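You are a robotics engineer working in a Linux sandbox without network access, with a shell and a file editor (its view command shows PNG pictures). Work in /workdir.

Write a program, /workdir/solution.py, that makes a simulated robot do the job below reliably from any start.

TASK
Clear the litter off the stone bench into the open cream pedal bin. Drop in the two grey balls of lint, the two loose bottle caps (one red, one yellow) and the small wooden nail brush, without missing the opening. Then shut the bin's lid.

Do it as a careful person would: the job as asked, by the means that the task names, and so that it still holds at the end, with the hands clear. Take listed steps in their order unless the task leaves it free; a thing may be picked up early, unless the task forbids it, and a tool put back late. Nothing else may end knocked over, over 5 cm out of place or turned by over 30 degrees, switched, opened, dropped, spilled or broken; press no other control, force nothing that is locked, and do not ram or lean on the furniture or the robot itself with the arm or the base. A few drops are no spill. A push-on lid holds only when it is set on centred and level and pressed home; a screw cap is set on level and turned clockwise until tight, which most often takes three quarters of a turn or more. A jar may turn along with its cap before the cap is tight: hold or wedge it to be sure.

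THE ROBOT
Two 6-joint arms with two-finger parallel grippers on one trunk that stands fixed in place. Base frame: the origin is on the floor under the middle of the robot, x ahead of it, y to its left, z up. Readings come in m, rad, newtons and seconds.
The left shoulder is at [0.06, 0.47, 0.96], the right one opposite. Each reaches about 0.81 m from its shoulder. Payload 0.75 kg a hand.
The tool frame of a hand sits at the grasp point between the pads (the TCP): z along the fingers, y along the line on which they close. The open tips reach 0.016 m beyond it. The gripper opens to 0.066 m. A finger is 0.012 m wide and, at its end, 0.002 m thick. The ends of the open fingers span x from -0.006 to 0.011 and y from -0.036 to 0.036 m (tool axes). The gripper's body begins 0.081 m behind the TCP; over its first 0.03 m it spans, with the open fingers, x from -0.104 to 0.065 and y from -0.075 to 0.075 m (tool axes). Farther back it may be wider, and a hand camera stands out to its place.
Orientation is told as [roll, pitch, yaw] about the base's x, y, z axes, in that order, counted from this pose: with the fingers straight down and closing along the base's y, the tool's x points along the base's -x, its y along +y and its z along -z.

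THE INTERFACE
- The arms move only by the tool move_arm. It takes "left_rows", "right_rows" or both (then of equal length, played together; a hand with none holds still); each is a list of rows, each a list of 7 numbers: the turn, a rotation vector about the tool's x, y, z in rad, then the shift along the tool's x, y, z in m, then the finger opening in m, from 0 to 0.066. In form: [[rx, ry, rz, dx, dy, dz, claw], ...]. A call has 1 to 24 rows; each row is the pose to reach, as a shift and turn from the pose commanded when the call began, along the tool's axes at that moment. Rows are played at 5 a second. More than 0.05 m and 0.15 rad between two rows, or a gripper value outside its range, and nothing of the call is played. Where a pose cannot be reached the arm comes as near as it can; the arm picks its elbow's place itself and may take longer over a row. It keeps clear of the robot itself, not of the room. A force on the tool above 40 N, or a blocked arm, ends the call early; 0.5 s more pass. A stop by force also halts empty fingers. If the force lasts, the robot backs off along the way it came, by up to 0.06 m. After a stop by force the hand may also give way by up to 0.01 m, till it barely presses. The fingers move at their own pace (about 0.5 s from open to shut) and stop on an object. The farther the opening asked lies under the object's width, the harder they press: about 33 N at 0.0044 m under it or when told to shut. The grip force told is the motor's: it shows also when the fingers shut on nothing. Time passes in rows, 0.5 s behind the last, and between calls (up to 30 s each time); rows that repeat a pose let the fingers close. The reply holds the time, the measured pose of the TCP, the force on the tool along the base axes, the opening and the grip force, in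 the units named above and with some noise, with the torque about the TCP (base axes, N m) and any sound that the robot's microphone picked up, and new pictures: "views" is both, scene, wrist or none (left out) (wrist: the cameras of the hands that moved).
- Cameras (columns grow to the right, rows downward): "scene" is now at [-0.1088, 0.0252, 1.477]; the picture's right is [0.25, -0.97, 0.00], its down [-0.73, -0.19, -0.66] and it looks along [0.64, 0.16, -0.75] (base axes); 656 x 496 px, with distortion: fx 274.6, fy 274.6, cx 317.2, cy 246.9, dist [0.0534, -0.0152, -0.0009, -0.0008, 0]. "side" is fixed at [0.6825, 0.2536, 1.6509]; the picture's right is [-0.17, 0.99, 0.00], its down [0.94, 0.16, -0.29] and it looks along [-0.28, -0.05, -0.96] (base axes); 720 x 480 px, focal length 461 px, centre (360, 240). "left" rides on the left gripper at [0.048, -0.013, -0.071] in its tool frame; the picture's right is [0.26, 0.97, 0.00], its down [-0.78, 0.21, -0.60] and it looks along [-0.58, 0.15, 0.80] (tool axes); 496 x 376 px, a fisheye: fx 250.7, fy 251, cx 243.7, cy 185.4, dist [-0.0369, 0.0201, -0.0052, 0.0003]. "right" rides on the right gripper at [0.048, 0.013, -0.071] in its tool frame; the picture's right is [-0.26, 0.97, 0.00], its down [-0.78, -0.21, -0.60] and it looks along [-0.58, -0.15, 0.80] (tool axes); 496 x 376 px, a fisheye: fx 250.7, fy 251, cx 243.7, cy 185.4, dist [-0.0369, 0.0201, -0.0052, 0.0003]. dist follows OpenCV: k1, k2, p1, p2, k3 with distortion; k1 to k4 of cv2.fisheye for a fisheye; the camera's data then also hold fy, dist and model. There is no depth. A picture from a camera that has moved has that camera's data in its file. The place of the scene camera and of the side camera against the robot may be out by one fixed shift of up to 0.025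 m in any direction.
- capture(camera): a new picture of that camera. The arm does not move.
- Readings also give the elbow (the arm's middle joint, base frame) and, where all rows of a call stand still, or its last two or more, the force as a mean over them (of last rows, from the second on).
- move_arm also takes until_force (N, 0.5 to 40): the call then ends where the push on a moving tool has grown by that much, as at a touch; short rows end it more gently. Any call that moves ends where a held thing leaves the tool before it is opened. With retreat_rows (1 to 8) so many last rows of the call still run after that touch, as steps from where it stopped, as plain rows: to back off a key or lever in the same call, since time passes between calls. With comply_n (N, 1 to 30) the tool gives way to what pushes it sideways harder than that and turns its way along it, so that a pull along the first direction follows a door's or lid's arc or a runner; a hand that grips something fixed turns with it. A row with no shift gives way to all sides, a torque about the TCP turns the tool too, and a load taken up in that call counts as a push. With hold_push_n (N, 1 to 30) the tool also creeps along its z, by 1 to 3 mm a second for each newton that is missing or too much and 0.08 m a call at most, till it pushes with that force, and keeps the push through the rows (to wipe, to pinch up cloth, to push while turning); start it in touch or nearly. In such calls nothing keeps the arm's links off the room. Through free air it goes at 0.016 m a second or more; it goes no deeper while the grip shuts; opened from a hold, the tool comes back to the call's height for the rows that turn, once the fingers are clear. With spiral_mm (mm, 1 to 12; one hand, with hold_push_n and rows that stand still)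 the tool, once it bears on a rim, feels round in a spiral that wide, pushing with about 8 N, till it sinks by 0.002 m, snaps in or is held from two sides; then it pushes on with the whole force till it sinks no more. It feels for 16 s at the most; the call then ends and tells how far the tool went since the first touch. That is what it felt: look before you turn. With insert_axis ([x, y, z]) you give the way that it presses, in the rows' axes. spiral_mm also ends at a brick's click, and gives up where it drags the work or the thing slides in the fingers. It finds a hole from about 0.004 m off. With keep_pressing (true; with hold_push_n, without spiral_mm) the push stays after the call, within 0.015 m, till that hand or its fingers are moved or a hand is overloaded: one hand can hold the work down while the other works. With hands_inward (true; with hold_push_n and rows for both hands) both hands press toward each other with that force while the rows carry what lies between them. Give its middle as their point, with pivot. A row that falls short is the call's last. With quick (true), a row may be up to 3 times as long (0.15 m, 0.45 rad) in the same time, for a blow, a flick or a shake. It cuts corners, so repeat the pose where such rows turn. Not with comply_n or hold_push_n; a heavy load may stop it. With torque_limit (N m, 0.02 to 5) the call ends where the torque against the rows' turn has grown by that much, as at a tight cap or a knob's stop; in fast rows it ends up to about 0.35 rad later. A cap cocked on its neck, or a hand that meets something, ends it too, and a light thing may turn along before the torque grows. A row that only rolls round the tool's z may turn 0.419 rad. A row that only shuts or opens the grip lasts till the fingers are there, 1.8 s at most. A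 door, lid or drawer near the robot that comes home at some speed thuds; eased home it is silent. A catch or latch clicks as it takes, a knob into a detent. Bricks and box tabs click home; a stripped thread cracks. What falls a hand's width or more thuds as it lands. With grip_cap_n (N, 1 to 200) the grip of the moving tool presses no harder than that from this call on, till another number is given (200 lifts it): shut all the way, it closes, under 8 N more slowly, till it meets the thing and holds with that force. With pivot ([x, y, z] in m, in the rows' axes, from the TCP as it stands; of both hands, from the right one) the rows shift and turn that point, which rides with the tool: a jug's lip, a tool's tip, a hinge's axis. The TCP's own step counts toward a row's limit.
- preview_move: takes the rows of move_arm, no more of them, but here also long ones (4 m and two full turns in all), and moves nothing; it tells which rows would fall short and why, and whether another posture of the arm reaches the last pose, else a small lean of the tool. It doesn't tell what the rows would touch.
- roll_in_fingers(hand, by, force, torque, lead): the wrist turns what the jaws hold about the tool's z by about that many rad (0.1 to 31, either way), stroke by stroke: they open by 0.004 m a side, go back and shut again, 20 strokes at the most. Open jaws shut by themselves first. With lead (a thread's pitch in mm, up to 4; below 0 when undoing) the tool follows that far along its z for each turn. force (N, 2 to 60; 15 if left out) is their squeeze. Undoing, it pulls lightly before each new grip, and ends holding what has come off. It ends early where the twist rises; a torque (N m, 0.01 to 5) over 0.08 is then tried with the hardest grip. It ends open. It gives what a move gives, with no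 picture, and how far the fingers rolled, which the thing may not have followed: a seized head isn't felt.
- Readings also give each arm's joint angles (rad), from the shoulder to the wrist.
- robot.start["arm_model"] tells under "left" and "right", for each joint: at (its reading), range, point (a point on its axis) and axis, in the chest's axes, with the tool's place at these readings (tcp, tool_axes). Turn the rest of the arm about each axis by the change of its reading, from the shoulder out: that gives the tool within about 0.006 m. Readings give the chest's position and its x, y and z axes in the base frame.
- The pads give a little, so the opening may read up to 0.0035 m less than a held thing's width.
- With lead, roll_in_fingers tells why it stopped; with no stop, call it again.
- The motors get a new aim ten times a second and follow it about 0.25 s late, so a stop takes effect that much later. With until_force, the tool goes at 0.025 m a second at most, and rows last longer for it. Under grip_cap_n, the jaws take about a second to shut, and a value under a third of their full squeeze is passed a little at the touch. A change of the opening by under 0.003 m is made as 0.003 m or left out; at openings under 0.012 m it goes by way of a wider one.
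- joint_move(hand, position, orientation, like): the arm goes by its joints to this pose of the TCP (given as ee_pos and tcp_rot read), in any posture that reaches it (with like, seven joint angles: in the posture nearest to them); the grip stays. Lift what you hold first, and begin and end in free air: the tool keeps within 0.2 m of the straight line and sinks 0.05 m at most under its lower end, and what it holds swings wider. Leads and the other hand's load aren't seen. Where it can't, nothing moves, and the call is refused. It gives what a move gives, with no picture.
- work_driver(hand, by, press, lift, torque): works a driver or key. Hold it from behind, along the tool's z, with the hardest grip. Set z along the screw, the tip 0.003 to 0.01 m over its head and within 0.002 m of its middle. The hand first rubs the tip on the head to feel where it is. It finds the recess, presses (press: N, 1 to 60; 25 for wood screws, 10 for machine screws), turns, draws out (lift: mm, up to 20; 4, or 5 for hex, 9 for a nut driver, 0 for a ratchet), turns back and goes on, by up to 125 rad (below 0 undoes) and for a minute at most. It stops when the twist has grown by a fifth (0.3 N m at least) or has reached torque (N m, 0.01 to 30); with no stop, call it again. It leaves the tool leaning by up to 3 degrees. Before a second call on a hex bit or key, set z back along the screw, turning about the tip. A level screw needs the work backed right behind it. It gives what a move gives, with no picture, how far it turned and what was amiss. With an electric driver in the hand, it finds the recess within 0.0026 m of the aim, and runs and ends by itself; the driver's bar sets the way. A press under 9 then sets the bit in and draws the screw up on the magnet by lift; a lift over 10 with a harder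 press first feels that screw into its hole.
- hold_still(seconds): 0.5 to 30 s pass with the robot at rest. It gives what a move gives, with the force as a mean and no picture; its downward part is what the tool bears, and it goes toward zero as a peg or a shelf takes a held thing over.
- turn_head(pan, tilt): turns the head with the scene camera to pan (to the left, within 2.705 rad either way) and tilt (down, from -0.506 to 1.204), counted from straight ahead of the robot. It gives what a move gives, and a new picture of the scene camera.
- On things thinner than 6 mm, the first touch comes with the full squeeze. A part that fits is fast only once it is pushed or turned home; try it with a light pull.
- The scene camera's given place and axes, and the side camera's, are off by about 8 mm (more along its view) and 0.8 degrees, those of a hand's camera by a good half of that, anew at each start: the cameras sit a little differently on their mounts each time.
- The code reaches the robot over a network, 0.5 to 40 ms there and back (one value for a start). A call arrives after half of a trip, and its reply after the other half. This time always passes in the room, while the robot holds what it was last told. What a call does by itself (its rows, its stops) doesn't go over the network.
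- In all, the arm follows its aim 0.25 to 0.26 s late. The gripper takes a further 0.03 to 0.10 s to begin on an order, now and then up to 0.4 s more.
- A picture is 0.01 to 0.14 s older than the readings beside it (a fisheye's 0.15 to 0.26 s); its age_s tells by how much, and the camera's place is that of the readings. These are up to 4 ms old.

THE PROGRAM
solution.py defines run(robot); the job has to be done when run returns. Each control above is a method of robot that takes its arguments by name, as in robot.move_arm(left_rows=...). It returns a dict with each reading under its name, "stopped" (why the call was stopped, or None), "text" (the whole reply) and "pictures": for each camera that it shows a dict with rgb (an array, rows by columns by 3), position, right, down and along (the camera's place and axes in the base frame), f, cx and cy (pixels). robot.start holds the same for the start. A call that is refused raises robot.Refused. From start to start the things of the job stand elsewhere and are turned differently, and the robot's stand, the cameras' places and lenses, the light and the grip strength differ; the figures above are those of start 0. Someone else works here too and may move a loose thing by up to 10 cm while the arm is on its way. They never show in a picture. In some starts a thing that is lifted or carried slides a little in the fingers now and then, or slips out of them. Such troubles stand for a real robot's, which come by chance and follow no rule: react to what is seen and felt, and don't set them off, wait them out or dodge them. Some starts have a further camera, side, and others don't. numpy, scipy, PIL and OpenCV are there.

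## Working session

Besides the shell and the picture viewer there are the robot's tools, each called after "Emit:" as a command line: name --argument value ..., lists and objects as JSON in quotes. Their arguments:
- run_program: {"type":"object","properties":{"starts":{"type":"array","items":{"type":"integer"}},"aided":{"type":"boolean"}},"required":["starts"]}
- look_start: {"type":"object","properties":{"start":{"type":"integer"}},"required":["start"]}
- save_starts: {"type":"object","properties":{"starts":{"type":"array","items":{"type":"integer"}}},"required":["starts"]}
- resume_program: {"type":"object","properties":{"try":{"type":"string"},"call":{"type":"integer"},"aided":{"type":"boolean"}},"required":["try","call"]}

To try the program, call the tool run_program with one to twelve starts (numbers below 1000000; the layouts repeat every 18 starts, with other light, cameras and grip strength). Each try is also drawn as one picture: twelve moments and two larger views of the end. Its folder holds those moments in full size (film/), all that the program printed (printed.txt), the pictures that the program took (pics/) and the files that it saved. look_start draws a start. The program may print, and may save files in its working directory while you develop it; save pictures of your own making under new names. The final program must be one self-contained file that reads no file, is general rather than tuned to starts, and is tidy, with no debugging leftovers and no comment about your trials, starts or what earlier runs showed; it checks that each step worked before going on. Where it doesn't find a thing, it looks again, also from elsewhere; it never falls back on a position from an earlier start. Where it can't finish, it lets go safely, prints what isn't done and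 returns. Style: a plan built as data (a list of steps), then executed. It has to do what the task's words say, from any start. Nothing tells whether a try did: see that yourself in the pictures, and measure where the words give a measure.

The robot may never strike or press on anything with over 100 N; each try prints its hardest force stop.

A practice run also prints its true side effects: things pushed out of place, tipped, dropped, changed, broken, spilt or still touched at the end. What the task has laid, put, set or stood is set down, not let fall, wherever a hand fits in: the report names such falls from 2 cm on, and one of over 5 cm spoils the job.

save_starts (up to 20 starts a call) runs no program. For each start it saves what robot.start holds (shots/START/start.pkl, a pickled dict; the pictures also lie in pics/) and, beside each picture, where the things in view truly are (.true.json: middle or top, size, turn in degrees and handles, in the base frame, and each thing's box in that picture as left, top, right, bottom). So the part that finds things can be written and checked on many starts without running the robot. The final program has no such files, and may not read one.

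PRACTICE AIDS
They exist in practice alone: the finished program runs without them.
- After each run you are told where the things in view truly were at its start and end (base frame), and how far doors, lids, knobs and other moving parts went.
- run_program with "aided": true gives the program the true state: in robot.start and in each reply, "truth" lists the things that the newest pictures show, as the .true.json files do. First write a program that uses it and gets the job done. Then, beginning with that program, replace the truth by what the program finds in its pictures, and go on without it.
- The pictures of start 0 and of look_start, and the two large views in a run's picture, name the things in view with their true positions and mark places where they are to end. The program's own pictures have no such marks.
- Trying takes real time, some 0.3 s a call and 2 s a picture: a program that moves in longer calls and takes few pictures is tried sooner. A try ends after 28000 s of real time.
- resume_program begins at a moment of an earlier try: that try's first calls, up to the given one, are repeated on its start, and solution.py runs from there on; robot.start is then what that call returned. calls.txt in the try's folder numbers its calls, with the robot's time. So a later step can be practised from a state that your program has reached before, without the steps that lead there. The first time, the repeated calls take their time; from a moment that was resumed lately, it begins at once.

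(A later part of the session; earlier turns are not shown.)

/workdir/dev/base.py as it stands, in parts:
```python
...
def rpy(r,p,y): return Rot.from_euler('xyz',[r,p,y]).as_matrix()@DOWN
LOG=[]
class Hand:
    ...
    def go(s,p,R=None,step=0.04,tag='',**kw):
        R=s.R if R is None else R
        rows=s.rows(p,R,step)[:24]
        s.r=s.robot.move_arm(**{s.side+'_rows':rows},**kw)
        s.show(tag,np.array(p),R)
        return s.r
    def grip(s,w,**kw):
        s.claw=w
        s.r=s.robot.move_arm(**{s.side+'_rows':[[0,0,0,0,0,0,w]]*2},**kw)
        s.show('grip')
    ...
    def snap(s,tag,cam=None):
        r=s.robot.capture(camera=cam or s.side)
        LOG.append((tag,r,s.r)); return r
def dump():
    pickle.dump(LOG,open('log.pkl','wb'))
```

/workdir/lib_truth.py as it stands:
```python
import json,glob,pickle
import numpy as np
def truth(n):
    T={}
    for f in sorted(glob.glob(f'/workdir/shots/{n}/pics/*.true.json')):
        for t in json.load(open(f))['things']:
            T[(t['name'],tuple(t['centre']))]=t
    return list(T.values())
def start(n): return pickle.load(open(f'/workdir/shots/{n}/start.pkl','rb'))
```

```bash
cd /workdir; ls -R runs/002_start0 | head -60; head -c 5000 runs/002_start0/printed.txt; head -5 runs/002_start0/calls.txt
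```

```text
runs/002_start0:
calls.txt
film
film.png
log.pkl
pics
printed.txt
solution.py

runs/002_start0/film:
00_0s.png
01_6s.png
02_11s.png
03_17s.png
04_25s.png
05_31s.png
06_31s.png
07_34s.png
08_36s.png
09_37s.png
10_39s.png
11_39s.png

runs/002_start0/pics:
000_left.json
000_left.png
000_right.json
000_right.png
000_scene.json
000_scene.png
000_side.json
000_side.png
003_left.json
003_left.png
006_left.json
006_left.png
010_left.json
010_left.png
013_left.json
013_left.png
016_left.json
016_left.png
020_left.json
020_left.png
023_left.json
023_left.png
026_left.json
026_left.png
031_left.json
031_left.png
034_left.json
034_left.png
038_left.json
038_left.png
041_left.json
041_left.png
046_left.json
046_left.png
047_scene.json
047_scene.png
['ball of lint', 'pedal bin', 'ball of lint', 'lid', 'lid', 'nail brush', 'pedal bin lid']
a t=1.6 p=[0.4973 0.4591 1.0688] err [-2.7 -0.9  0.8] [ 0.  -0.2  0.2] F=[-19.5, 0.6, -10.9] w=0.0661 g=0.1 stop=None
b t=2.5 p=[0.5008 0.4603 1.0684] err [0.8 0.3 0.4] [-0.2 -0.1 -0.2] F=[-21.7, -0.6, -11.1] w=0.0661 g=0.0 stop=None
a t=3.7 p=[0.5801 0.4588 1.0696] err [ 0.1 -1.2  1.6] [-0.2  0.  -0.2] F=[-14.5, 0.3, -5.7] w=0.0661 g=0.2 stop=None
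b t=4.4 p=[0.5808 0.4598 1.0676] err [ 0.8 -0.2 -0.4] [ 0.1  0.2 -0. ] F=[-1.5, -0.5, 3.5] w=0.0661 g=0.0 stop=None
a t=5.6 p=[0.5809 0.5241 1.0618] err [  0.9 -15.9  -6.2] [-0.   0.5  0.4] F=[1.7, 0.0, -0.1] w=0.0661 g=0.1 stop=None
b t=6.3 p=[0.5822 0.5315 1.055 ] err [  2.2  -8.5 -13. ] [-0.2  1.   0.1] F=[1.0, -0.4, -4.2] w=0.0661 g=0.1 stop=None
a t=7.6 p=[0.5    0.5392 1.0678] err [ 0.  -0.8 -0.2] [-0.1  0.3  0.2] F=[23.5, 3.4, 9.7] w=0.0661 g=0.1 stop=None
b t=8.3 p=[0.4992 0.5396 1.0673] err [-0.8 -0.4 -0.7] [ 0.1 -0.1 -0.2] F=[24.4, 3.2, 9.9] w=0.0661 g=0.0 stop=None
a t=9.2 p=[0.5357 0.5038 1.0323] err [-4.3  3.8 14.3] [ 0.3 -1.  -0.2] F=[-21.5, -1.6, -7.2] w=0.0661 g=0.0 stop=None
b t=10.0 p=[0.5422 0.5    1.021 ] err [2.2 0.  3. ] [ 0.  -0.9  0.4] F=[-3.2, 0.6, 3.7] w=0.0661 g=0.1 stop=None
a t=10.9 p=[0.5409 0.499  0.971 ] err [ 0.9 -1.   3. ] [ 0.  -0.3  0. ] F=[4.2, 0.5, 6.2] w=0.0661 g=0.1 stop=None
b t=11.6 p=[0.5397 0.4988 0.9662] err [-0.3 -1.2 -1.8] [0. 0. 0.] F=[5.4, -0.4, 7.3] w=0.0661 g=0.1 stop=None
a t=12.4 p=[0.5396 0.4993 0.9386] err [-0.4 -0.7  0.6] [0.  0.1 0. ] F=[4.3, -0.8, 6.5] w=0.0661 g=0.2 stop=None
b t=13.1 p=[0.54   0.4996 0.9368] err [ 0.  -0.4 -1.2] [-0.   0.1  0.1] F=[2.6, -0.9, 5.3] w=0.0661 g=0.0 stop=None
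a t=13.9 p=[0.5404 0.5008 0.919 ] err [0.4 0.8 1. ] [0.  0.  0.1] F=[4.1, -0.7, 7.1] w=0.0661 g=0.0 stop=None
b t=14.6 p=[0.539  0.5008 0.9156] err [-1.   0.8 -2.4] [ 0.   0.1 -0.2] F=[5.2, 0.3, 6.4] w=0.0661 g=0.1 stop=None
taken
dict_keys(['stopped', 'text', 'taken', 'truth', 'pictures'])
clock: 14.6
left_ee_pos: [0.539, 0.5008, 0.9156]
left_tcp_rot: [0.0, 0.002, -0.003]
left_contact_force: [5.2, 0.3, 6.4]
left_wrist_torque: [-0.08, 0.41, 0.07]
left_width: 0.0661
left_finger_force: 0.1
left_joint angles: [-0.065, 0.483, 0.0, 1.367, 0.0, 1.295, -0.07]
left_elbow: [0.2523, 0.4821, 1.1977]
right_ee_pos: [0.2883, 0.0248, 0.9654]
right_tcp_rot: [-0.016, 0.005, 0.001]
right_contact_force: [-0.6, -1.9, 0.4]
right_wrist_torque: [0.03, 0.09, 0.0]
right_width: 0.0661
right_finger_force: 0.0
right_joint angles: [1.14, 0.759, 0.0, 0.717, -0.002, 1.682, 1.136]
right_elbow: [0.164, -0.2429, 1.137]
left joints allow a turn about the tool's z of: [2.967, -3.142]
chest position: [0.0001, 0.0001, 0.9599]
chest axes: [[1.0, 0.0, 0.0], [0.0, 1.0, 0.0], [0.0, 0.0, 1.0]]
head pan, tilt: [0.251, 0.853]
 t=15.6 p=[0.537  0.5007 0.946 ] err [ -3.    0.7 -22. ] [-0.2  2.7 -0.2] F=[-2.7, -0.3, -8.9] w=0.0661 g=0.1 stop=None
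 t=17.3 p=[0.5403 0.5002 0.9662] err [ 0.3  0.2 -1.8] [ 0.1  0.3 -0.1] F=[-1.8, 0.2, -9.8] w=0.0661 g=0.1 stop=None
 t=18.0 p=[0.5403 0.4991 0.97  ] err [ 0.3 -0.9  2. ] [-0.1 -0.2  0.1] F=[7.0, 1.2, -5.0] w=0.0661 g=0.0 stop=None
 t=19.7 p=[0.5414 0.4995 0.9714] err [ 1.4 -0.5  3.4] [ 0.1 -0.7 -0.3] F=[7.4, 0.5, -2.6] w=0.0661 g=0.1 stop=None
 t=20.5 p=[0.5414 0.4995 0.9715] err [ 1.4 -0.5  3.5] [ 0.1 -0.6  0.2] F=[18.8, 0.0, 2.9] w=0.0661 g=0.1 stop=None
 t=24.6 p=[0.5393 0.5002 0.9699] err [-0.7  0.2  1.9] [-0.2 -0.2  0.7] F=[11.0, 0.1, 1.5] w=0.0661 g=0.0 stop=None
 t=25.3 p=[0.5388 0.5005 0.97  ] err [-1.2  0.5  2. ] [-0.1 -0.1  0. ] F=[-1.3, 1.0, -2.6] w=0.0661 g=0.1 stop=None
 t=27.1 p=[0.539  0.5005 0.9704] err [-1.   0.5  2.4] [ 0.1 -0.1  0.2] F=[-18.1, -1.5, -6.0] w=0.0661 g=0.0 stop=None
 t=27.8 p=[0.5396 0.4998 0.9704] err [-0.4 -0.2  2.4] [ 0.  -0.3 -0.7] F=[-11.9, -0.3, -2.6] w=0.0661 g=0.0 stop=None
 t=30.8 p=[0.5406 0.4996 0.9702] err [ 0.6 -0.4  2.2] [-0.  -0.5 -0.6] F=[-2.1, -0.5, 3.1] w=0.0661 g=0.0 stop=None
 t=32.9 p=[0.4533 0.2126 0.9803] err [3.3 2.6 0.3] [0.5 0.  0.6] F=[-16.9, 11.8, -6.0] w=0.0661 g=0.1 stop=None
 t=33.6 p=[0.4514 0.2089 0.9802] err [ 1.4 -1.1  0.2] [0.4 0.1 0.5] F=[-3.1, 4.0, 1.9] w=0.0661 g=0.1 stop=None
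 t=34.8 p=[0.4519 0.2066 0.9054] err [ 1.9 -3.4  5.4] [-0.5 -0.5 -0.3] F=[3.9, -2.4, 6.8] w=0.0661 g=0.0 stop=None
 t=35.5 p=[0.4492 0.2088 0.8984] err [-0.8 -1.2 -1.6] [-0.3 -0.2 -0.3] F=[3.5, -3.4, 5.9] w=0.0661 g=0.1 stop=None
 t=36.7 p=[0.4496 0.2091 0.8003] err [-0.4 -0.9  0.3] [ 0.   0.  -0.3] F=[4.2, -3.4, 5.2] w=0.0661 g=0.1 stop=None
 t=37.4 p=[0.45   0.2096 0.7991] err [ 0.  -0.4 -0.9] [ 0.   0.  -0.2] F=[3.9, -2.6, 5.2] w=0.0661 g=0.1 stop=None
 t=38.7 p=[0.4467 0.2146 0.6974] err [-3.3  4.6 -2.6] [0.6 0.9 0.1] F=[-14.1, 7.4, 7.4] w=0.0661 g=0.1 stop=None
 t=39.4 p=[0.4492 0.2128 0.6976] err [-0.8  2.8 -2.4] [0.2 0.3 0.3] F=[-11.6, 9.5, 5.1] w=0.0661 g=0.0 stop=None
clock: 39.4
left_ee_pos: [0.4492, 0.2128, 0.6976]
left_tcp_rot: [0.004, 0.005, 0.005]
left_contact_force: [-11.6, 9.51 1.6 s move_arm
2 2.5 s move_arm
3 2.5 s capture
4 3.7 s move_arm
5 4.4 s move_arm
```

```bash
cd /workdir; cat > montage.py <<'E'
import sys,glob
from PIL import Image, ImageDraw
def montage(files,out,cols=4,scale=1.0):
    ims=[Image.open(f).convert('RGB') if isinstance(f,str) else Image.fromarray(f) for f in files]
    w=int(max(i.width for i in ims)*scale);h=int(max(i.height for i in ims)*scale)
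    rows=(len(ims)+cols-1)//cols
    W=Image.new('RGB',(w*cols,h*rows))
    for i,(im,f) in enumerate(zip(ims,files)):
        im=im.resize((int(im.width*scale),int(im.height*scale)),Image.LANCZOS)
        if isinstance(f,str): ImageDraw.Draw(im).text((3,3),f.split('/')[-1],fill=(255,0,255))
        W.paste(im,(w*(i%cols),h*(i//cols)))
    W.save(out)
if __name__=='__main__':
    montage(sys.argv[4:],sys.argv[1],int(sys.argv[2]),float(sys.argv[3]))
E
python3 montage.py /tmp/m.png 4 1 $(ls runs/002_start0/pics/*_left.png | tail -16)
```

```text
(no output)
```

View /tmp/m.png

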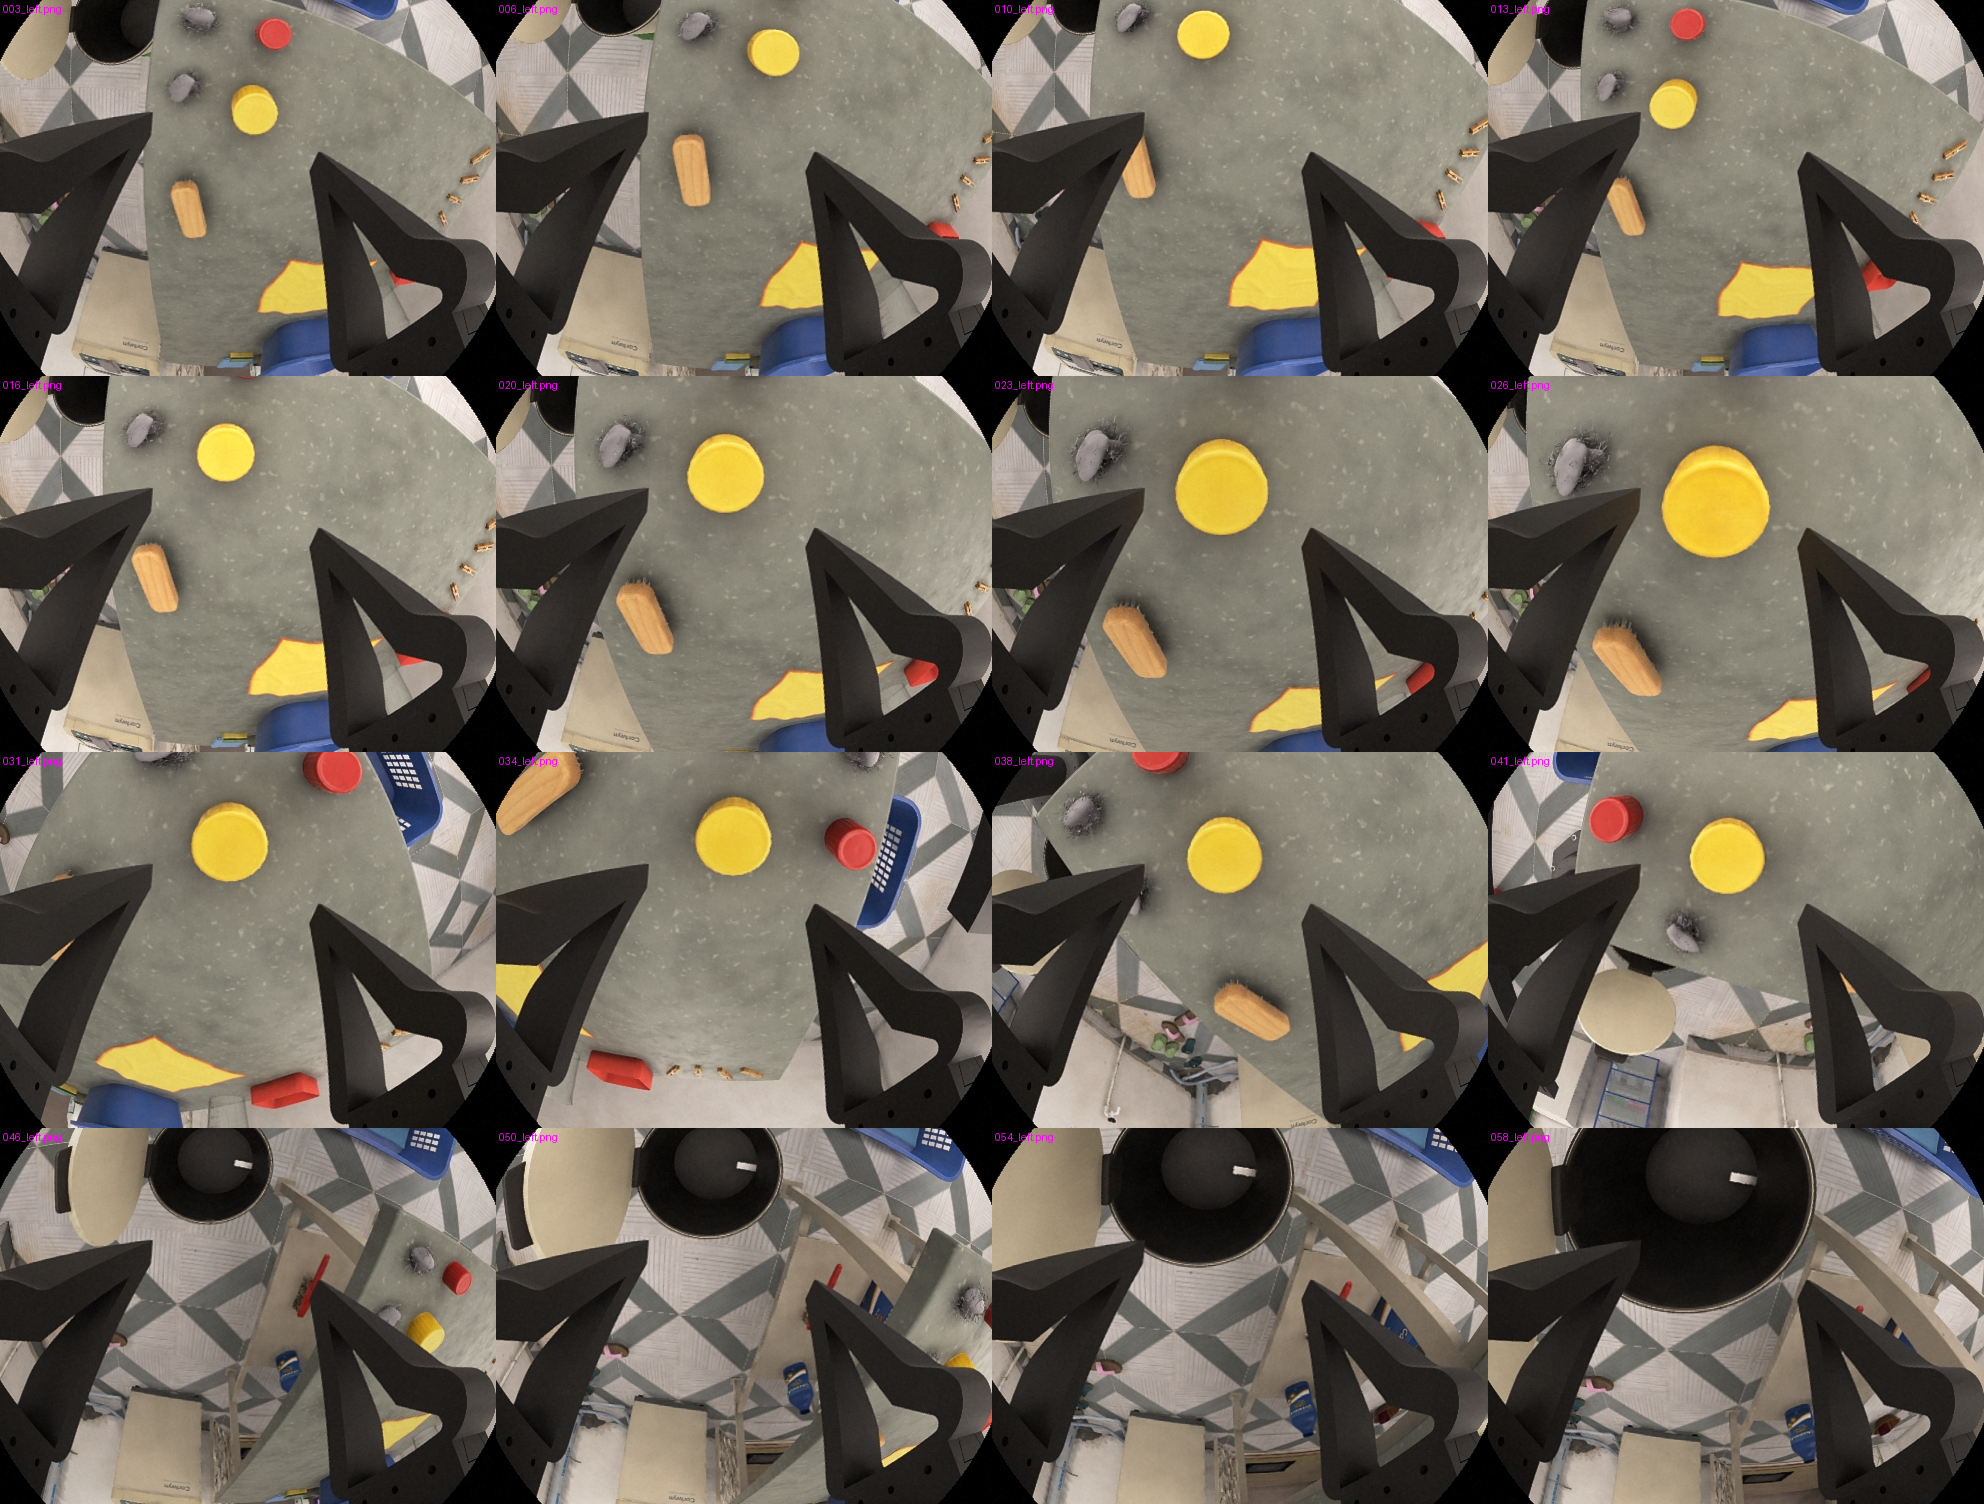

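```bash
cd /workdir; cat >> dev/base.py <<'E'
def pose_R(p,yaw,side='left',lim=0.575):
    sh=np.array([0.06,0.47 if side=='left' else -0.47,0.96])
    d=np.array(p)-sh; u=np.array([d[0],d[1],0]);u/=np.linalg.norm(u)
    ax=np.cross([0,0,-1.],u)
    for a in np.radians(np.arange(0,70,1.)):
        R=Rot.from_rotvec(ax*a).as_matrix()@rpy(0,0,yaw)
        if np.linalg.norm(d-0.2*R[:,2])<lim: break
    return R
E
cat dev/base.py > solution.py; cat >> solution.py <<'E'
def run(robot):
    L=Hand(robot,'left');Rh=Hand(robot,'right')
    things=robot.start['truth']
    LOG.append(('start',robot.start,robot.start))
    try:
        Rh.go([0.3,-0.35,1.05],rpy(0,0,0),tag='park')
        L.r=Rh.r
        b=np.array([t for t in things if t['name']=='pedal bin'][0]['centre'])
        lid=[t for t in things if t['name']=='pedal bin lid'][0]
        items=[t for t in things if t['name'] in('ball of lint','lid','nail brush')]
        for t in items:
            c=np.array(t['centre']); yaw=0.0
            if t['name']=='nail brush': yaw=(np.radians(t['yaw'])+np.pi/2)%np.pi-np.pi/2
            g=np.array([c[0],c[1],0.85+(0.02 if t['name']=='ball of lint' else 0.024)])
            R=pose_R(g,yaw); print('==',t['name'],'lean',np.degrees(np.arccos(-R[2,2])))
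            for h in (0.11,0.05):
                p=g-R[:,2]*h
                L.go(p,R,tag='hover');L.go(p,R,tag='hover');L.snap(t['name']+str(h))
            L.go(g,R,step=0.01,tag='down',until_force=10);L.snap('down')
            L.grip(0.0);L.snap('gripped')
            L.go(g+(0,0,0.09),R,tag='lift');L.snap('lifted')
            p=[b[0],b[1]+0.01,0.95]
            L.go(p,rpy(0,0,0),tag='carry')
            p=[b[0],b[1]+0.01,0.64]
            L.go(p,rpy(0,0,0),tag='lower');L.go(p,rpy(0,0,0),tag='lower');L.snap('over')
            L.grip(0.066);print([l for l in L.r['text'].split('\n') if not l.startswith(('left_','right_','chest','head'))]);L.snap('dropped')
            L.go([b[0],b[1]+0.01,0.98],rpy(0,0,0),tag='up')
        L.grip(0.0)
        pv=np.array(lid['pivot'])
        def arc(a,r): return pv+r*np.array([0,np.cos(np.radians(a)),np.sin(np.radians(a))])
        p=arc(108,0.225);R=pose_R(p,0)
        L.go([p[0],p[1],0.92],R,tag='behind');L.snap('behind')
        L.go(p,R,tag='behind');L.go(p,R,tag='behind');L.snap('behind')
        for a in (100,94,88,82,76,70,60,50):
            p=arc(a,0.225);L.go(p,R,step=0.01,tag=f'arc{a}')
            print([l for l in L.r['text'].split('\n') if not l.startswith(('left_','right_','chest','head'))])
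            r=L.snap('arc','scene');print([t['now'] for t in r['truth'] if 'now' in t])
        r=robot.hold_still(seconds=3)
        r=L.snap('arc','scene');print([t['now'] for t in r['truth'] if 'now' in t])
    finally:
        dump()
E
```

```text
(no output)
```

Emit:
run_program --starts '[13]' --aided true

```text
start 13: the program ran to its end; ended at 113 s after 120 calls; force stops 0; side effects: none; picture: runs/003_start13/film.png
truly, at the start (base frame, m): ball of lint middle [0.448, 0.421, 0.858]; pedal bin middle [0.45, 0.18, 0.372], turned 180.0 degrees; ball of lint middle [0.53, 0.417, 0.859]; lid middle [0.45, 0.5, 0.864], turned -90.0 degrees; lid middle [0.54, 0.5, 0.868], turned -90.0 degrees; nail brush middle [0.735, 0.492, 0.867], turned 118.0 degrees; pedal bin lid middle [0.45, 0.032, 0.674], turned to 94.0 degrees (shut 0.0, open 94.0)
truly, at the end (base frame, m): ball of lint middle [0.537, 0.122, 0.235]; pedal bin middle [0.45, 0.18, 0.372], turned 180.0 degrees; ball of lint middle [0.456, 0.253, 0.232]; lid middle [0.537, 0.216, 0.238], turned -131.0 degrees; lid middle [0.532, 0.215, 0.242], turned -126.0 degrees; nail brush middle [0.388, 0.165, 0.242], turned 89.0 degrees; pedal bin lid middle [0.45, 0.181, 0.563], turned to -0.0 degrees (shut 0.0, open 94.0)
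truly, parts that move: pedal bin lid turns from 0 (shut) to 94 (open) degrees: 94 at the start, -0 to 94 on the way, -0 at the end; pedal turns from 0 (shut) to 6 (open) degrees: -0 at the start, -0 to -0 on the way, -0 at the end
0, 8.1] w=0.0382 g=31.6 stop=None
grip t=91.3 p=[0.4521 0.1873 0.6397] F=[-15.1, 9.5, 7.6] w=0.066 g=0.2 stop=None
['clock: 91.3', "left joints allow a turn about the tool's z of: [3.665, -2.443]", 'heard: thud']
up t=93.6 p=[0.4473 0.1935 0.9563] err [ -2.7   3.5 -23.7] [ 1.1  1.7 -0.1] F=[-0.3, 1.0, -9.4] w=0.066 g=0.1 stop=None
grip t=94.9 p=[0.4476 0.1931 0.9599] F=[10.1, -6.8, -1.1] w=0.0 g=25.5 stop=None
behind t=96.7 p=[ 0.4513 -0.0131  0.9432] err [ 1.3  1.4 23.2] [-0.8 -1.6 -0.1] F=[-21.6, 27.4, -6.3] w=0.0 g=26.0 stop=None
behind t=98.3 p=[ 0.4526 -0.0195  0.7682] err [ 2.6 -5.   5.2] [-0.5 -0.6 -0. ] F=[4.5, -4.7, 6.0] w=0.0 g=26.1 stop=None
behind t=99.0 p=[ 0.4493 -0.0148  0.7592] err [-0.7 -0.3 -3.8] [0.4 0.1 0. ] F=[7.4, -8.8, 4.8] w=0.0 g=25.9 stop=None
arc100 t=100.3 p=[0.4472 0.018  0.7556] err [ -2.8   2.1 -15. ] [0.9 1.1 0.3] F=[18.0, -20.3, -2.7] w=0.0 g=26.0 stop=None
['clock: 100.3', "left joints allow a turn about the tool's z of: [3.84, -2.094]"]
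[86.2]
arc94 t=101.5 p=[0.4476 0.0419 0.7635] err [ -2.4   2.6 -10. ] [ 0.8  0.7 -0. ] F=[17.5, -19.8, -8.5] w=0.0 g=25.9 stop=None
['clock: 101.5', "left joints allow a turn about the tool's z of: [3.84, -2.269]"]
[81.4]
arc88 t=102.6 p=[0.4509 0.0635 0.7757] err [0.9 0.6 1.8] [-0.2 -0.3 -0.2] F=[16.7, -17.9, -6.8] w=0.0 g=25.6 stop=None
['clock: 102.6', "left joints allow a turn about the tool's z of: [3.84, -2.269]"]
[77.9]
arc82 t=103.8 p=[0.4502 0.085  0.7716] err [ 0.2 -1.3 -0.2] [0.1 0.5 0.1] F=[17.1, -16.2, -7.3] w=0.0 g=25.1 stop=None
['clock: 103.8', "left joints allow a turn about the tool's z of: [3.665, -2.269]"]
[71.4]
arc76 t=104.9 p=[0.4494 0.1102 0.7683] err [-0.6  0.8  1. ] [-0.3 -0.2 -0.1] F=[16.2, -15.0, -7.1] w=0.0 g=26.0 stop=None
['clock: 104.9', "left joints allow a turn about the tool's z of: [3.665, -2.269]"]
[36.4]
arc70 t=106.1 p=[0.4506 0.1319 0.7607] err [ 0.6 -0.1  0.3] [-0.4 -0.  -0.1] F=[12.4, -10.9, -8.3] w=0.0 g=26.2 stop=None
['clock: 106.1', "left joints allow a turn about the tool's z of: [3.665, -2.443]", 'heard: thud']
[-0.0]
arc60 t=107.5 p=[0.4495 0.1668 0.7446] err [-0.5 -0.7  0.7] [-0.   0.   0.1] F=[15.8, -11.1, -8.5] w=0.0 g=25.4 stop=None
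['clock: 107.5', "left joints allow a turn about the tool's z of: [3.491, -2.443]"]
[-0.0]
arc50 t=109.0 p=[0.4531 0.1956 0.7304] err [ 3.1 -4.   9. ] [-0.8 -0.7  0. ] F=[11.8, -6.6, -3.6] w=0.0 g=26.1 stop=None
['clock: 109.0', "left joints allow a turn about the tool's z of: [3.491, -2.618]"]
[-0.0]
[-0.0]
```

```bash
cd /workdir; cut -c1-150 runs/003_start13/printed.txt | grep -v "joints allow" | head -75
```

```text
park t=2.6 p=[ 0.3012 -0.3493  1.0491] err [ 1.2  0.7 -0.9] [0.8 0.1 0.1] F=[10.4, 5.3, 3.1] w=0.066 g=0.0 stop=None
== ball of lint lean 0.0
hover t=3.5 p=[0.4428 0.4232 0.9823] err [-5.2  2.2  2.3] [ 0.2  0.3 -0.2] F=[-14.4, 3.0, -4.2] w=0.066 g=0.0 stop=None
hover t=4.2 p=[0.4492 0.4205 0.9792] err [ 1.2 -0.5 -0.8] [-0.3 -0.2  0.3] F=[-15.4, 2.7, -2.9] w=0.066 g=0.1 stop=None
hover t=5.1 p=[0.4537 0.4188 0.9263] err [ 5.7 -2.2  6.3] [-0.2 -1.   0.2] F=[2.8, -0.6, 7.1] w=0.066 g=0.1 stop=None
hover t=5.9 p=[0.4489 0.42   0.9192] err [ 0.9 -1.  -0.8] [-0.  -0.1 -0.1] F=[3.0, -0.6, 7.5] w=0.066 g=0.1 stop=None
down t=8.4 p=[0.4477 0.4218 0.8697] err [-0.3  0.8 -0.3] [0.  0.2 0. ] F=[3.9, -0.7, 7.4] w=0.066 g=0.2 stop=None
grip t=9.7 p=[0.4472 0.4223 0.868 ] F=[2.8, 0.4, 6.1] w=0.003 g=32.2 stop=None
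lift t=10.8 p=[0.4459 0.4214 0.9442] err [ -2.1   0.4 -15.8] [0.4 2.4 0.1] F=[-0.4, 0.1, -10.2] w=0.003 g=32.9 stop=None
carry t=12.6 p=[0.4482 0.1939 0.9652] err [-1.8  3.9 15.2] [-0.3 -1.8 -0. ] F=[-16.9, 12.1, -5.3] w=0.003 g=32.9 stop=None
lower t=14.9 p=[0.4512 0.188  0.6415] err [ 1.2 -2.   1.5] [ 0.6 -0.  -0.3] F=[-12.5, 9.2, 9.3] w=0.0029 g=32.9 stop=None
lower t=15.6 p=[0.4533 0.1877 0.6399] err [ 3.3 -2.3 -0.1] [-0.1 -0.2  0.1] F=[-4.0, 1.7, 7.5] w=0.0029 g=32.8 stop=None
grip t=16.9 p=[0.4546 0.1867 0.6394] F=[-0.4, -1.0, 2.8] w=0.0657 g=0.0 stop=None
up t=19.3 p=[0.4473 0.1922 0.9567] err [ -2.7   2.2 -23.3] [1.6 2.  0.1] F=[-0.2, 1.2, -9.5] w=0.0657 g=0.0 stop=None
== ball of lint lean 0.0
hover t=21.2 p=[0.528  0.4169 0.9961] err [-2.  -0.1 16.1] [-1.5 -1.1 -0.1] F=[-19.0, 2.0, -7.8] w=0.0657 g=0.0 stop=None
hover t=21.9 p=[0.5319 0.4179 0.9861] err [1.9 0.9 6.1] [-0.3 -0.7  0.3] F=[-6.5, 1.1, 2.3] w=0.0657 g=0.1 stop=None
hover t=22.9 p=[0.5336 0.4166 0.9227] err [ 3.6 -0.4  2.7] [-0.2 -0.5 -0. ] F=[4.0, 1.1, 6.4] w=0.0657 g=0.0 stop=None
hover t=23.6 p=[0.5307 0.4168 0.9181] err [ 0.7 -0.2 -1.9] [0.2 0.  0. ] F=[3.7, 1.0, 5.3] w=0.0657 g=0.1 stop=None
down t=26.0 p=[0.5286 0.4158 0.8696] err [-1.4 -1.2 -0.4] [0.  0.2 0. ] F=[4.3, -0.6, 7.2] w=0.0657 g=0.0 stop=None
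grip t=27.6 p=[0.5279 0.4154 0.868 ] F=[-0.4, -1.4, 5.3] w=0.0018 g=32.8 stop=None
lift t=28.7 p=[0.5264 0.4167 0.936 ] err [ -3.6  -0.3 -24. ] [ 0.2  2.7 -0. ] F=[-1.0, -1.3, -9.1] w=0.0018 g=32.8 stop=None
carry t=30.4 p=[0.4528 0.1952 0.9664] err [ 2.8  5.2 16.4] [ 0.2 -2.6  0. ] F=[-16.3, 13.0, -6.1] w=0.0018 g=33.3 stop=None
lower t=33.0 p=[0.4476 0.188  0.6434] err [-2.4 -2.   3.4] [ 0.2 -0.  -0.2] F=[-13.5, 10.6, 9.2] w=0.0018 g=33.0 stop=None
lower t=33.7 p=[0.4503 0.189  0.6388] err [ 0.3 -1.  -1.2] [-0.   0.2  0.1] F=[-15.3, 9.5, 8.9] w=0.0018 g=32.7 stop=None
grip t=35.0 p=[0.4505 0.1891 0.6384] F=[-5.9, 3.8, 6.7] w=0.066 g=0.1 stop=None
up t=37.3 p=[0.4493 0.1898 0.9563] err [ -0.7  -0.2 -23.7] [1.1 1.9 0.2] F=[0.0, 1.0, -9.1] w=0.066 g=0.0 stop=None
== lid lean 0.0
hover t=39.5 p=[0.4514 0.4988 0.9872] err [ 1.4 -1.2  3.2] [-1.6 -0.3 -0.3] F=[18.4, 0.1, 1.2] w=0.066 g=0.0 stop=None
hover t=40.3 p=[0.45   0.5014 0.9864] err [0.  1.4 2.4] [-0.4 -0.2  0.2] F=[15.2, 2.8, 1.7] w=0.066 g=0.0 stop=None
hover t=41.2 p=[0.4527 0.5006 0.9395] err [ 2.7  0.6 15.5] [ 0.  -1.9  0. ] F=[4.2, 1.1, 6.8] w=0.066 g=0.1 stop=None
hover t=41.9 p=[0.4516 0.5007 0.9232] err [ 1.6  0.7 -0.8] [ 0.3 -0.3 -0.1] F=[2.7, 1.1, 6.7] w=0.066 g=0.1 stop=None
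down t=44.4 p=[0.449  0.4998 0.8736] err [-1.  -0.2 -0.4] [ 0.2  0.1 -0.1] F=[3.7, 0.8, 7.1] w=0.066 g=0.1 stop=None
grip t=46.1 p=[0.4489 0.4997 0.873 ] F=[-4.3, 2.1, 6.6] w=0.0345 g=33.4 stop=None
lift t=47.2 p=[0.4461 0.4988 0.9441] err [ -3.9  -1.2 -19.9] [-0.3  2.8 -0.1] F=[-1.0, -1.0, -8.7] w=0.0345 g=33.4 stop=None
carry t=49.3 p=[0.4521 0.1939 0.9632] err [ 2.1  3.9 13.2] [ 0.2 -2.   0. ] F=[-17.3, 12.8, -5.5] w=0.0345 g=33.2 stop=None
lower t=51.7 p=[0.4511 0.1909 0.6439] err [1.1 0.9 3.9] [ 0.6  0.1 -0. ] F=[-13.6, 9.0, 8.7] w=0.0345 g=33.0 stop=None
lower t=52.4 p=[0.4522 0.1895 0.6395] err [ 2.2 -0.5 -0.5] [ 0.2 -0.4  0. ] F=[-9.1, 5.5, 8.7] w=0.0345 g=33.1 stop=None
grip t=53.5 p=[0.4515 0.1888 0.6388] F=[-10.0, 6.6, 7.6] w=0.066 g=0.1 stop=None
up t=55.9 p=[0.4481 0.1922 0.9568] err [ -1.9   2.2 -23.2] [ 1.2  1.6 -0. ] F=[-0.9, -0.1, -8.8] w=0.066 g=0.1 stop=None
== lid lean 0.0
hover t=58.2 p=[0.537  0.4982 0.9983] err [-3.  -1.8 14.3] [-1.5 -1.6  0.6] F=[-21.4, -1.0, -7.1] w=0.066 g=0.1 stop=None
hover t=58.9 p=[0.5401 0.5005 0.9844] err [0.1 0.5 0.4] [-0.5 -0.1 -0.1] F=[-22.5, -1.2, -7.5] w=0.066 g=0.1 stop=None
hover t=59.8 p=[0.5444 0.4999 0.9302] err [ 4.4 -0.1  6.2] [ 0.2 -0.3 -0.1] F=[3.7, 1.0, 7.1] w=0.066 g=0.1 stop=None
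hover t=60.6 p=[0.54   0.4997 0.9205] err [ 0.  -0.3 -3.5] [ 0.2  0.4 -0.2] F=[6.6, 0.9, 6.2] w=0.066 g=0.0 stop=None
down t=62.9 p=[0.5395 0.5006 0.8768] err [-0.5  0.6  2.8] [ 0.1 -0.5  0. ] F=[4.8, 0.4, 6.7] w=0.066 g=0.0 stop=None
grip t=64.1 p=[0.5389 0.4999 0.8758] F=[7.6, 0.2, 9.5] w=0.0486 g=33.3 stop=None
lift t=65.2 p=[0.5372 0.5    0.9368] err [ -2.8   0.  -27.2] [-0.4  2.7  0. ] F=[-1.7, -1.0, -9.2] w=0.0486 g=32.7 stop=None
carry t=67.5 p=[0.4521 0.1933 0.9661] err [ 2.1  3.3 16.1] [ 0.8 -2.   0.1] F=[-17.4, 11.9, -5.4] w=0.0486 g=33.1 stop=None
lower t=69.9 p=[0.4514 0.1876 0.6417] err [ 1.4 -2.4  1.7] [0.7 0.  0. ] F=[-12.8, 9.8, 9.8] w=0.0486 g=32.5 stop=None
lower t=70.6 p=[0.4534 0.1885 0.6394] err [ 3.4 -1.5 -0.6] [-0.2 -0.3 -0.1] F=[6.0, -5.3, 1.7] w=0.0486 g=32.4 stop=None
grip t=71.7 p=[0.4532 0.1885 0.6387] F=[6.0, -5.5, 1.3] w=0.0657 g=0.0 stop=None
up t=74.0 p=[0.4464 0.194  0.9599] err [ -3.6   4.  -20.1] [1.3 1.9 0.4] F=[-0.4, 1.4, -8.8] w=0.0657 g=0.1 stop=None
== nail brush lean 32.99999999999999
hover t=76.8 p=[0.6721 0.4872 0.9825] err [-3.  -2.8 16.2] [-1.4 -1.   0.1] F=[-22.4, -1.1, -2.8] w=0.0657 g=0.0 stop=None
hover t=77.5 p=[0.6767 0.4897 0.9673] err [ 1.6 -0.3  1. ] [-0.6 -0.1 -0.2] F=[-23.3, -0.8, -1.9] w=0.0657 g=0.2 stop=None
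hover t=78.4 p=[0.7072 0.4915 0.9175] err [-0.6  0.4  1.6] [ 0.2  0.1 -0.2] F=[-24.5, -0.1, -0.7] w=0.0657 g=0.1 stop=None
hover t=79.1 p=[0.7097 0.4915 0.9163] err [1.9 0.4 0.4] [ 0.1 -0.2  0.2] F=[-19.6, 0.6, 2.0] w=0.0657 g=0.0 stop=None
down t=81.9 p=[0.7364 0.4913 0.8862] err [ 1.4 -0.7 12.2] [ 0.3 -0.8 -0.3] F=[-20.1, -0.4, -2.6] w=0.0655 g=0.1 stop=stopped in row 5 (left hand): the
grip t=83.5 p=[0.7365 0.4912 0.8864] F=[-3.7, -0.2, -1.1] w=0.0386 g=33.3 stop=None
lift t=84.6 p=[0.735  0.491  0.9653] err [ 0.  -1.   1.3] [ 0.1 -0.1  0.2] F=[-28.6, -0.8, -7.9] w=0.0382 g=32.3 stop=None
carry t=87.3 p=[0.4499 0.1942 0.9351] err [ -0.1   4.2 -14.9] [ 1.3 -0.  -0.4] F=[18.8, -12.9, -1.2] w=0.0382 g=31.3 stop=None
lower t=89.4 p=[0.4538 0.1844 0.6587] err [ 3.8 -5.6 18.7] [-0.3 -0.8  0.4] F=[-13.4, 9.4, 8.4] w=0.0382 g=31.4 stop=None
lower t=90.1 p=[0.4504 0.1882 0.6398] err [ 0.4 -1.8 -0.2] [-0.1 -0.2 -0.1] F=[-11.1, 8.0, 8.1] w=0.0382 g=31.6 stop=None
grip t=91.3 p=[0.4521 0.1873 0.6397] F=[-15.1, 9.5, 7.6] w=0.066 g=0.2 stop=None
up t=93.6 p=[0.4473 0.1935 0.9563] err [ -2.7   3.5 -23.7] [ 1.1  1.7 -0.1] F=[-0.3, 1.0, -9.4] w=0.066 g=0.1 stop=None
grip t=94.9 p=[0.4476 0.1931 0.9599] F=[10.1, -6.8, -1.1] w=0.0 g=25.5 stop=None
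behind t=96.7 p=[ 0.4513 -0.0131  0.9432] err [ 1.3  1.4 23.2] [-0.8 -1.6 -0.1] F=[-21.6, 27.4, -6.3] w=0.0 g=26.0 stop=None
behind t=98.3 p=[ 0.4526 -0.0195  0.7682] err [ 2.6 -5.   5.2] [-0.5 -0.6 -0. ] F=[4.5, -4.7, 6.0] w=0.0 g=26.1 stop=None
behind t=99.0 p=[ 0.4493 -0.0148  0.7592] err [-0.7 -0.3 -3.8] [0.4 0.1 0. ] F=[7.4, -8.8, 4.8] w=0.0 g=25.9 stop=None
arc100 t=100.3 p=[0.4472 0.018  0.7556] err [ -2.8   2.1 -15. ] [0.9 1.1 0.3] F=[18.0, -20.3, -2.7] w=0.0 g=26.0 stop=None
[86.2]
arc94 t=101.5 p=[0.4476 0.0419 0.7635] err [ -2.4   2.6 -10. ] [ 0.8  0.7 -0. ] F=[17.5, -19.8, -8.5] w=0.0 g=25.9 stop=None
[81.4]
arc88 t=102.6 p=[0.4509 0.0635 0.7757] err [0.9 0.6 1.8] [-0.2 -0.3 -0.2] F=[16.7, -17.9, -6.8] w=0.0 g=25.6 stop=None
```

View /workdir/runs/003_start13/film.png

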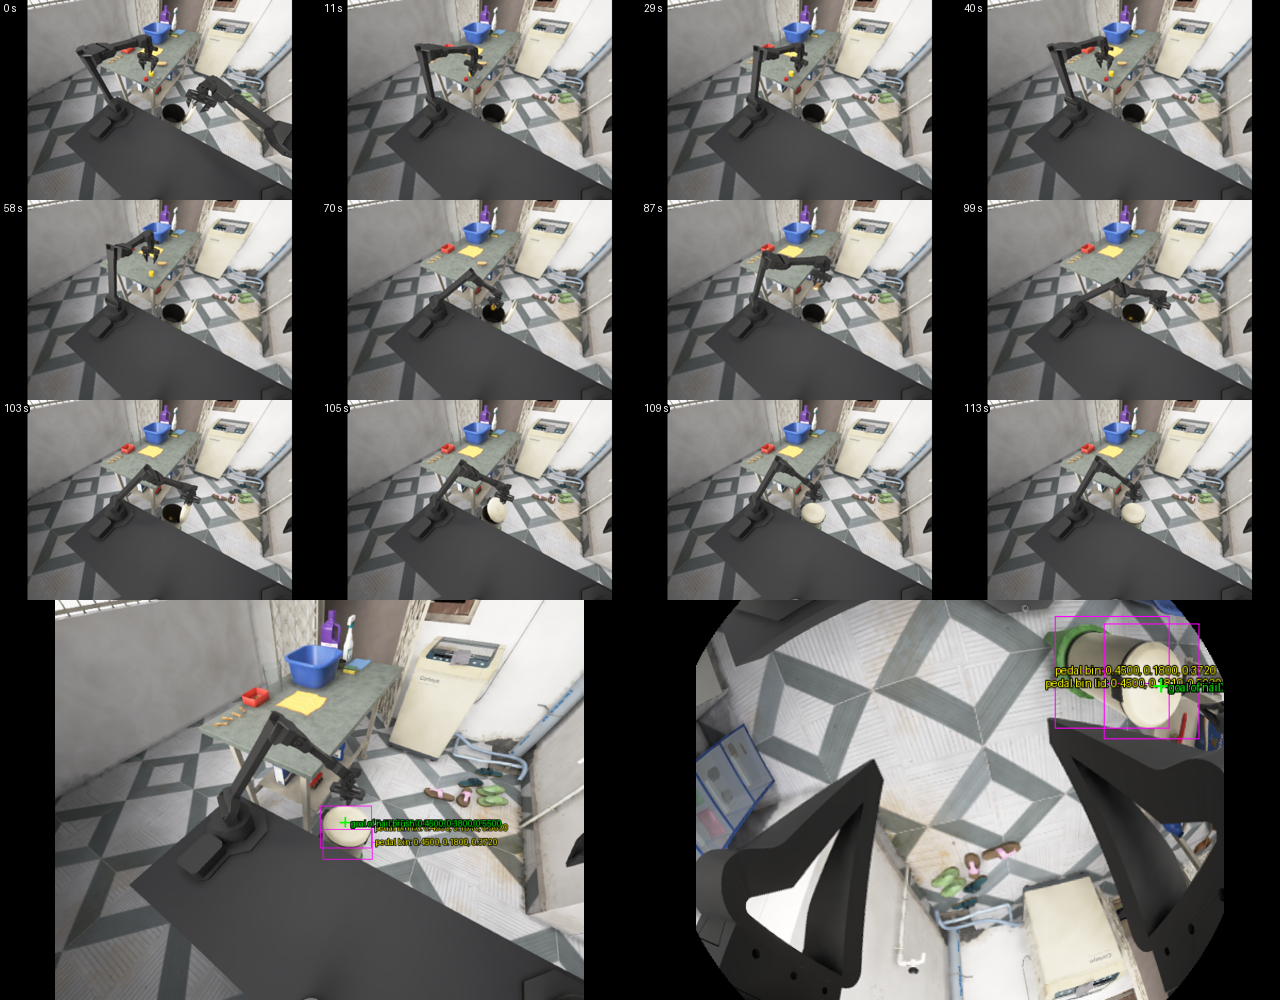

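Emit:
save_starts --starts '[18,19,20,21,22,23,24,25,26,27,28,29,30,31,32,33,34,35,36,37]'

```text
shots/18: start.pkl, pics/000_scene.true.json, pics/000_right.true.json, pics/000_left.true.json, pics/000_side.true.json
shots/19: start.pkl, pics/000_scene.true.json, pics/000_right.true.json, pics/000_left.true.json, pics/000_side.true.json
shots/20: start.pkl, pics/000_scene.true.json, pics/000_right.true.json, pics/000_left.true.json, pics/000_side.true.json
shots/21: start.pkl, pics/000_scene.true.json, pics/000_right.true.json, pics/000_left.true.json, pics/000_side.true.json
shots/22: start.pkl, pics/000_scene.true.json, pics/000_right.true.json, pics/000_left.true.json, pics/000_side.true.json
shots/23: start.pkl, pics/000_scene.true.json, pics/000_right.true.json, pics/000_left.true.json, pics/000_side.true.json
shots/24: start.pkl, pics/000_scene.true.json, pics/000_right.true.json, pics/000_left.true.json, pics/000_side.true.json
shots/25: start.pkl, pics/000_scene.true.json, pics/000_right.true.json, pics/000_left.true.json, pics/000_side.true.json
shots/26: start.pkl, pics/000_scene.true.json, pics/000_right.true.json, pics/000_left.true.json, pics/000_side.true.json
shots/27: start.pkl, pics/000_scene.true.json, pics/000_right.true.json, pics/000_left.true.json, pics/000_side.true.json
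shots/28: start.pkl, pics/000_scene.true.json, pics/000_right.true.json, pics/000_left.true.json, pics/000_side.true.json
shots/29: start.pkl, pics/000_scene.true.json, pics/000_right.true.json, pics/000_left.true.json, pics/000_side.true.json
shots/30: start.pkl, pics/000_scene.true.json, pics/000_right.true.json, pics/000_left.true.json, pics/000_side.true.json
shots/31: start.pkl, pics/000_scene.true.json, pics/000_right.true.json, pics/000_left.true.json, pics/000_side.true.json
shots/32: start.pkl, pics/000_scene.true.json, pics/000_right.true.json, pics/000_left.true.json, pics/000_side.true.json
shots/33: start.pkl, pics/000_scene.true.json, pics/000_right.true.json, pics/000_left.true.json, pics/000_side.true.json
shots/34: start.pkl, pics/000_scene.true.json, pics/000_right.true.json, pics/000_left.true.json, pics/000_side.true.json
shots/35: start.pkl, pics/000_scene.true.json, pics/000_right.true.json, pics/000_left.true.json, pics/000_side.true.json
shots/36: start.pkl, pics/000_scene.true.json, pics/000_right.true.json, pics/000_left.true.json, pics/000_side.true.json
shots/37: start.pkl, pics/000_scene.true.json, pics/000_right.true.json, pics/000_left.true.json, pics/000_side.true.json
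```

Emit:
save_starts --starts '[38,39,40,41,42,43,44,45,46,47,48,49,50,51,52,53,54,55,56,57]'

```text
shots/38: start.pkl, pics/000_scene.true.json, pics/000_right.true.json, pics/000_left.true.json, pics/000_side.true.json
shots/39: start.pkl, pics/000_scene.true.json, pics/000_right.true.json, pics/000_left.true.json, pics/000_side.true.json
shots/40: start.pkl, pics/000_scene.true.json, pics/000_right.true.json, pics/000_left.true.json, pics/000_side.true.json
shots/41: start.pkl, pics/000_scene.true.json, pics/000_right.true.json, pics/000_left.true.json, pics/000_side.true.json
shots/42: start.pkl, pics/000_scene.true.json, pics/000_right.true.json, pics/000_left.true.json, pics/000_side.true.json
shots/43: start.pkl, pics/000_scene.true.json, pics/000_right.true.json, pics/000_left.true.json, pics/000_side.true.json
shots/44: start.pkl, pics/000_scene.true.json, pics/000_right.true.json, pics/000_left.true.json, pics/000_side.true.json
shots/45: start.pkl, pics/000_scene.true.json, pics/000_right.true.json, pics/000_left.true.json, pics/000_side.true.json
shots/46: start.pkl, pics/000_scene.true.json, pics/000_right.true.json, pics/000_left.true.json, pics/000_side.true.json
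shots/47: start.pkl, pics/000_scene.true.json, pics/000_right.true.json, pics/000_left.true.json, pics/000_side.true.json
shots/48: start.pkl, pics/000_scene.true.json, pics/000_right.true.json, pics/000_left.true.json, pics/000_side.true.json
shots/49: start.pkl, pics/000_scene.true.json, pics/000_right.true.json, pics/000_left.true.json, pics/000_side.true.json
shots/50: start.pkl, pics/000_scene.true.json, pics/000_right.true.json, pics/000_left.true.json, pics/000_side.true.json
shots/51: start.pkl, pics/000_scene.true.json, pics/000_right.true.json, pics/000_left.true.json, pics/000_side.true.json
shots/52: start.pkl, pics/000_scene.true.json, pics/000_right.true.json, pics/000_left.true.json, pics/000_side.true.json
shots/53: start.pkl, pics/000_scene.true.json, pics/000_right.true.json, pics/000_left.true.json, pics/000_side.true.json
shots/54: start.pkl, pics/000_scene.true.json, pics/000_right.true.json, pics/000_left.true.json, pics/000_side.true.json
shots/55: start.pkl, pics/000_scene.true.json, pics/000_right.true.json, pics/000_left.true.json, pics/000_side.true.json
shots/56: start.pkl, pics/000_scene.true.json, pics/000_right.true.json, pics/000_left.true.json, pics/000_side.true.json
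shots/57: start.pkl, pics/000_scene.true.json, pics/000_right.true.json, pics/000_left.true.json, pics/000_side.true.json
```

```bash
cd /workdir; python3 montage.py /tmp/m.png 8 0.5 $(for n in $(seq 10 57); do echo shots/$n/pics/000_left.png; done); python3 -c "
from lib_truth import *
print([n for n in range(58) if 'side' not in start(n)['pictures']])
print({(start(n)['pictures']['left']['f'],start(n)['pictures']['left']['rgb'].shape) for n in range(58)})
print({(start(n)['pictures']['scene']['model'],start(n)['pictures']['scene']['rgb'].shape) for n in range(58)})
"
```

```text
[]
{(250.7, (376, 496, 3))}
{('radial', (496, 656, 3))}
```

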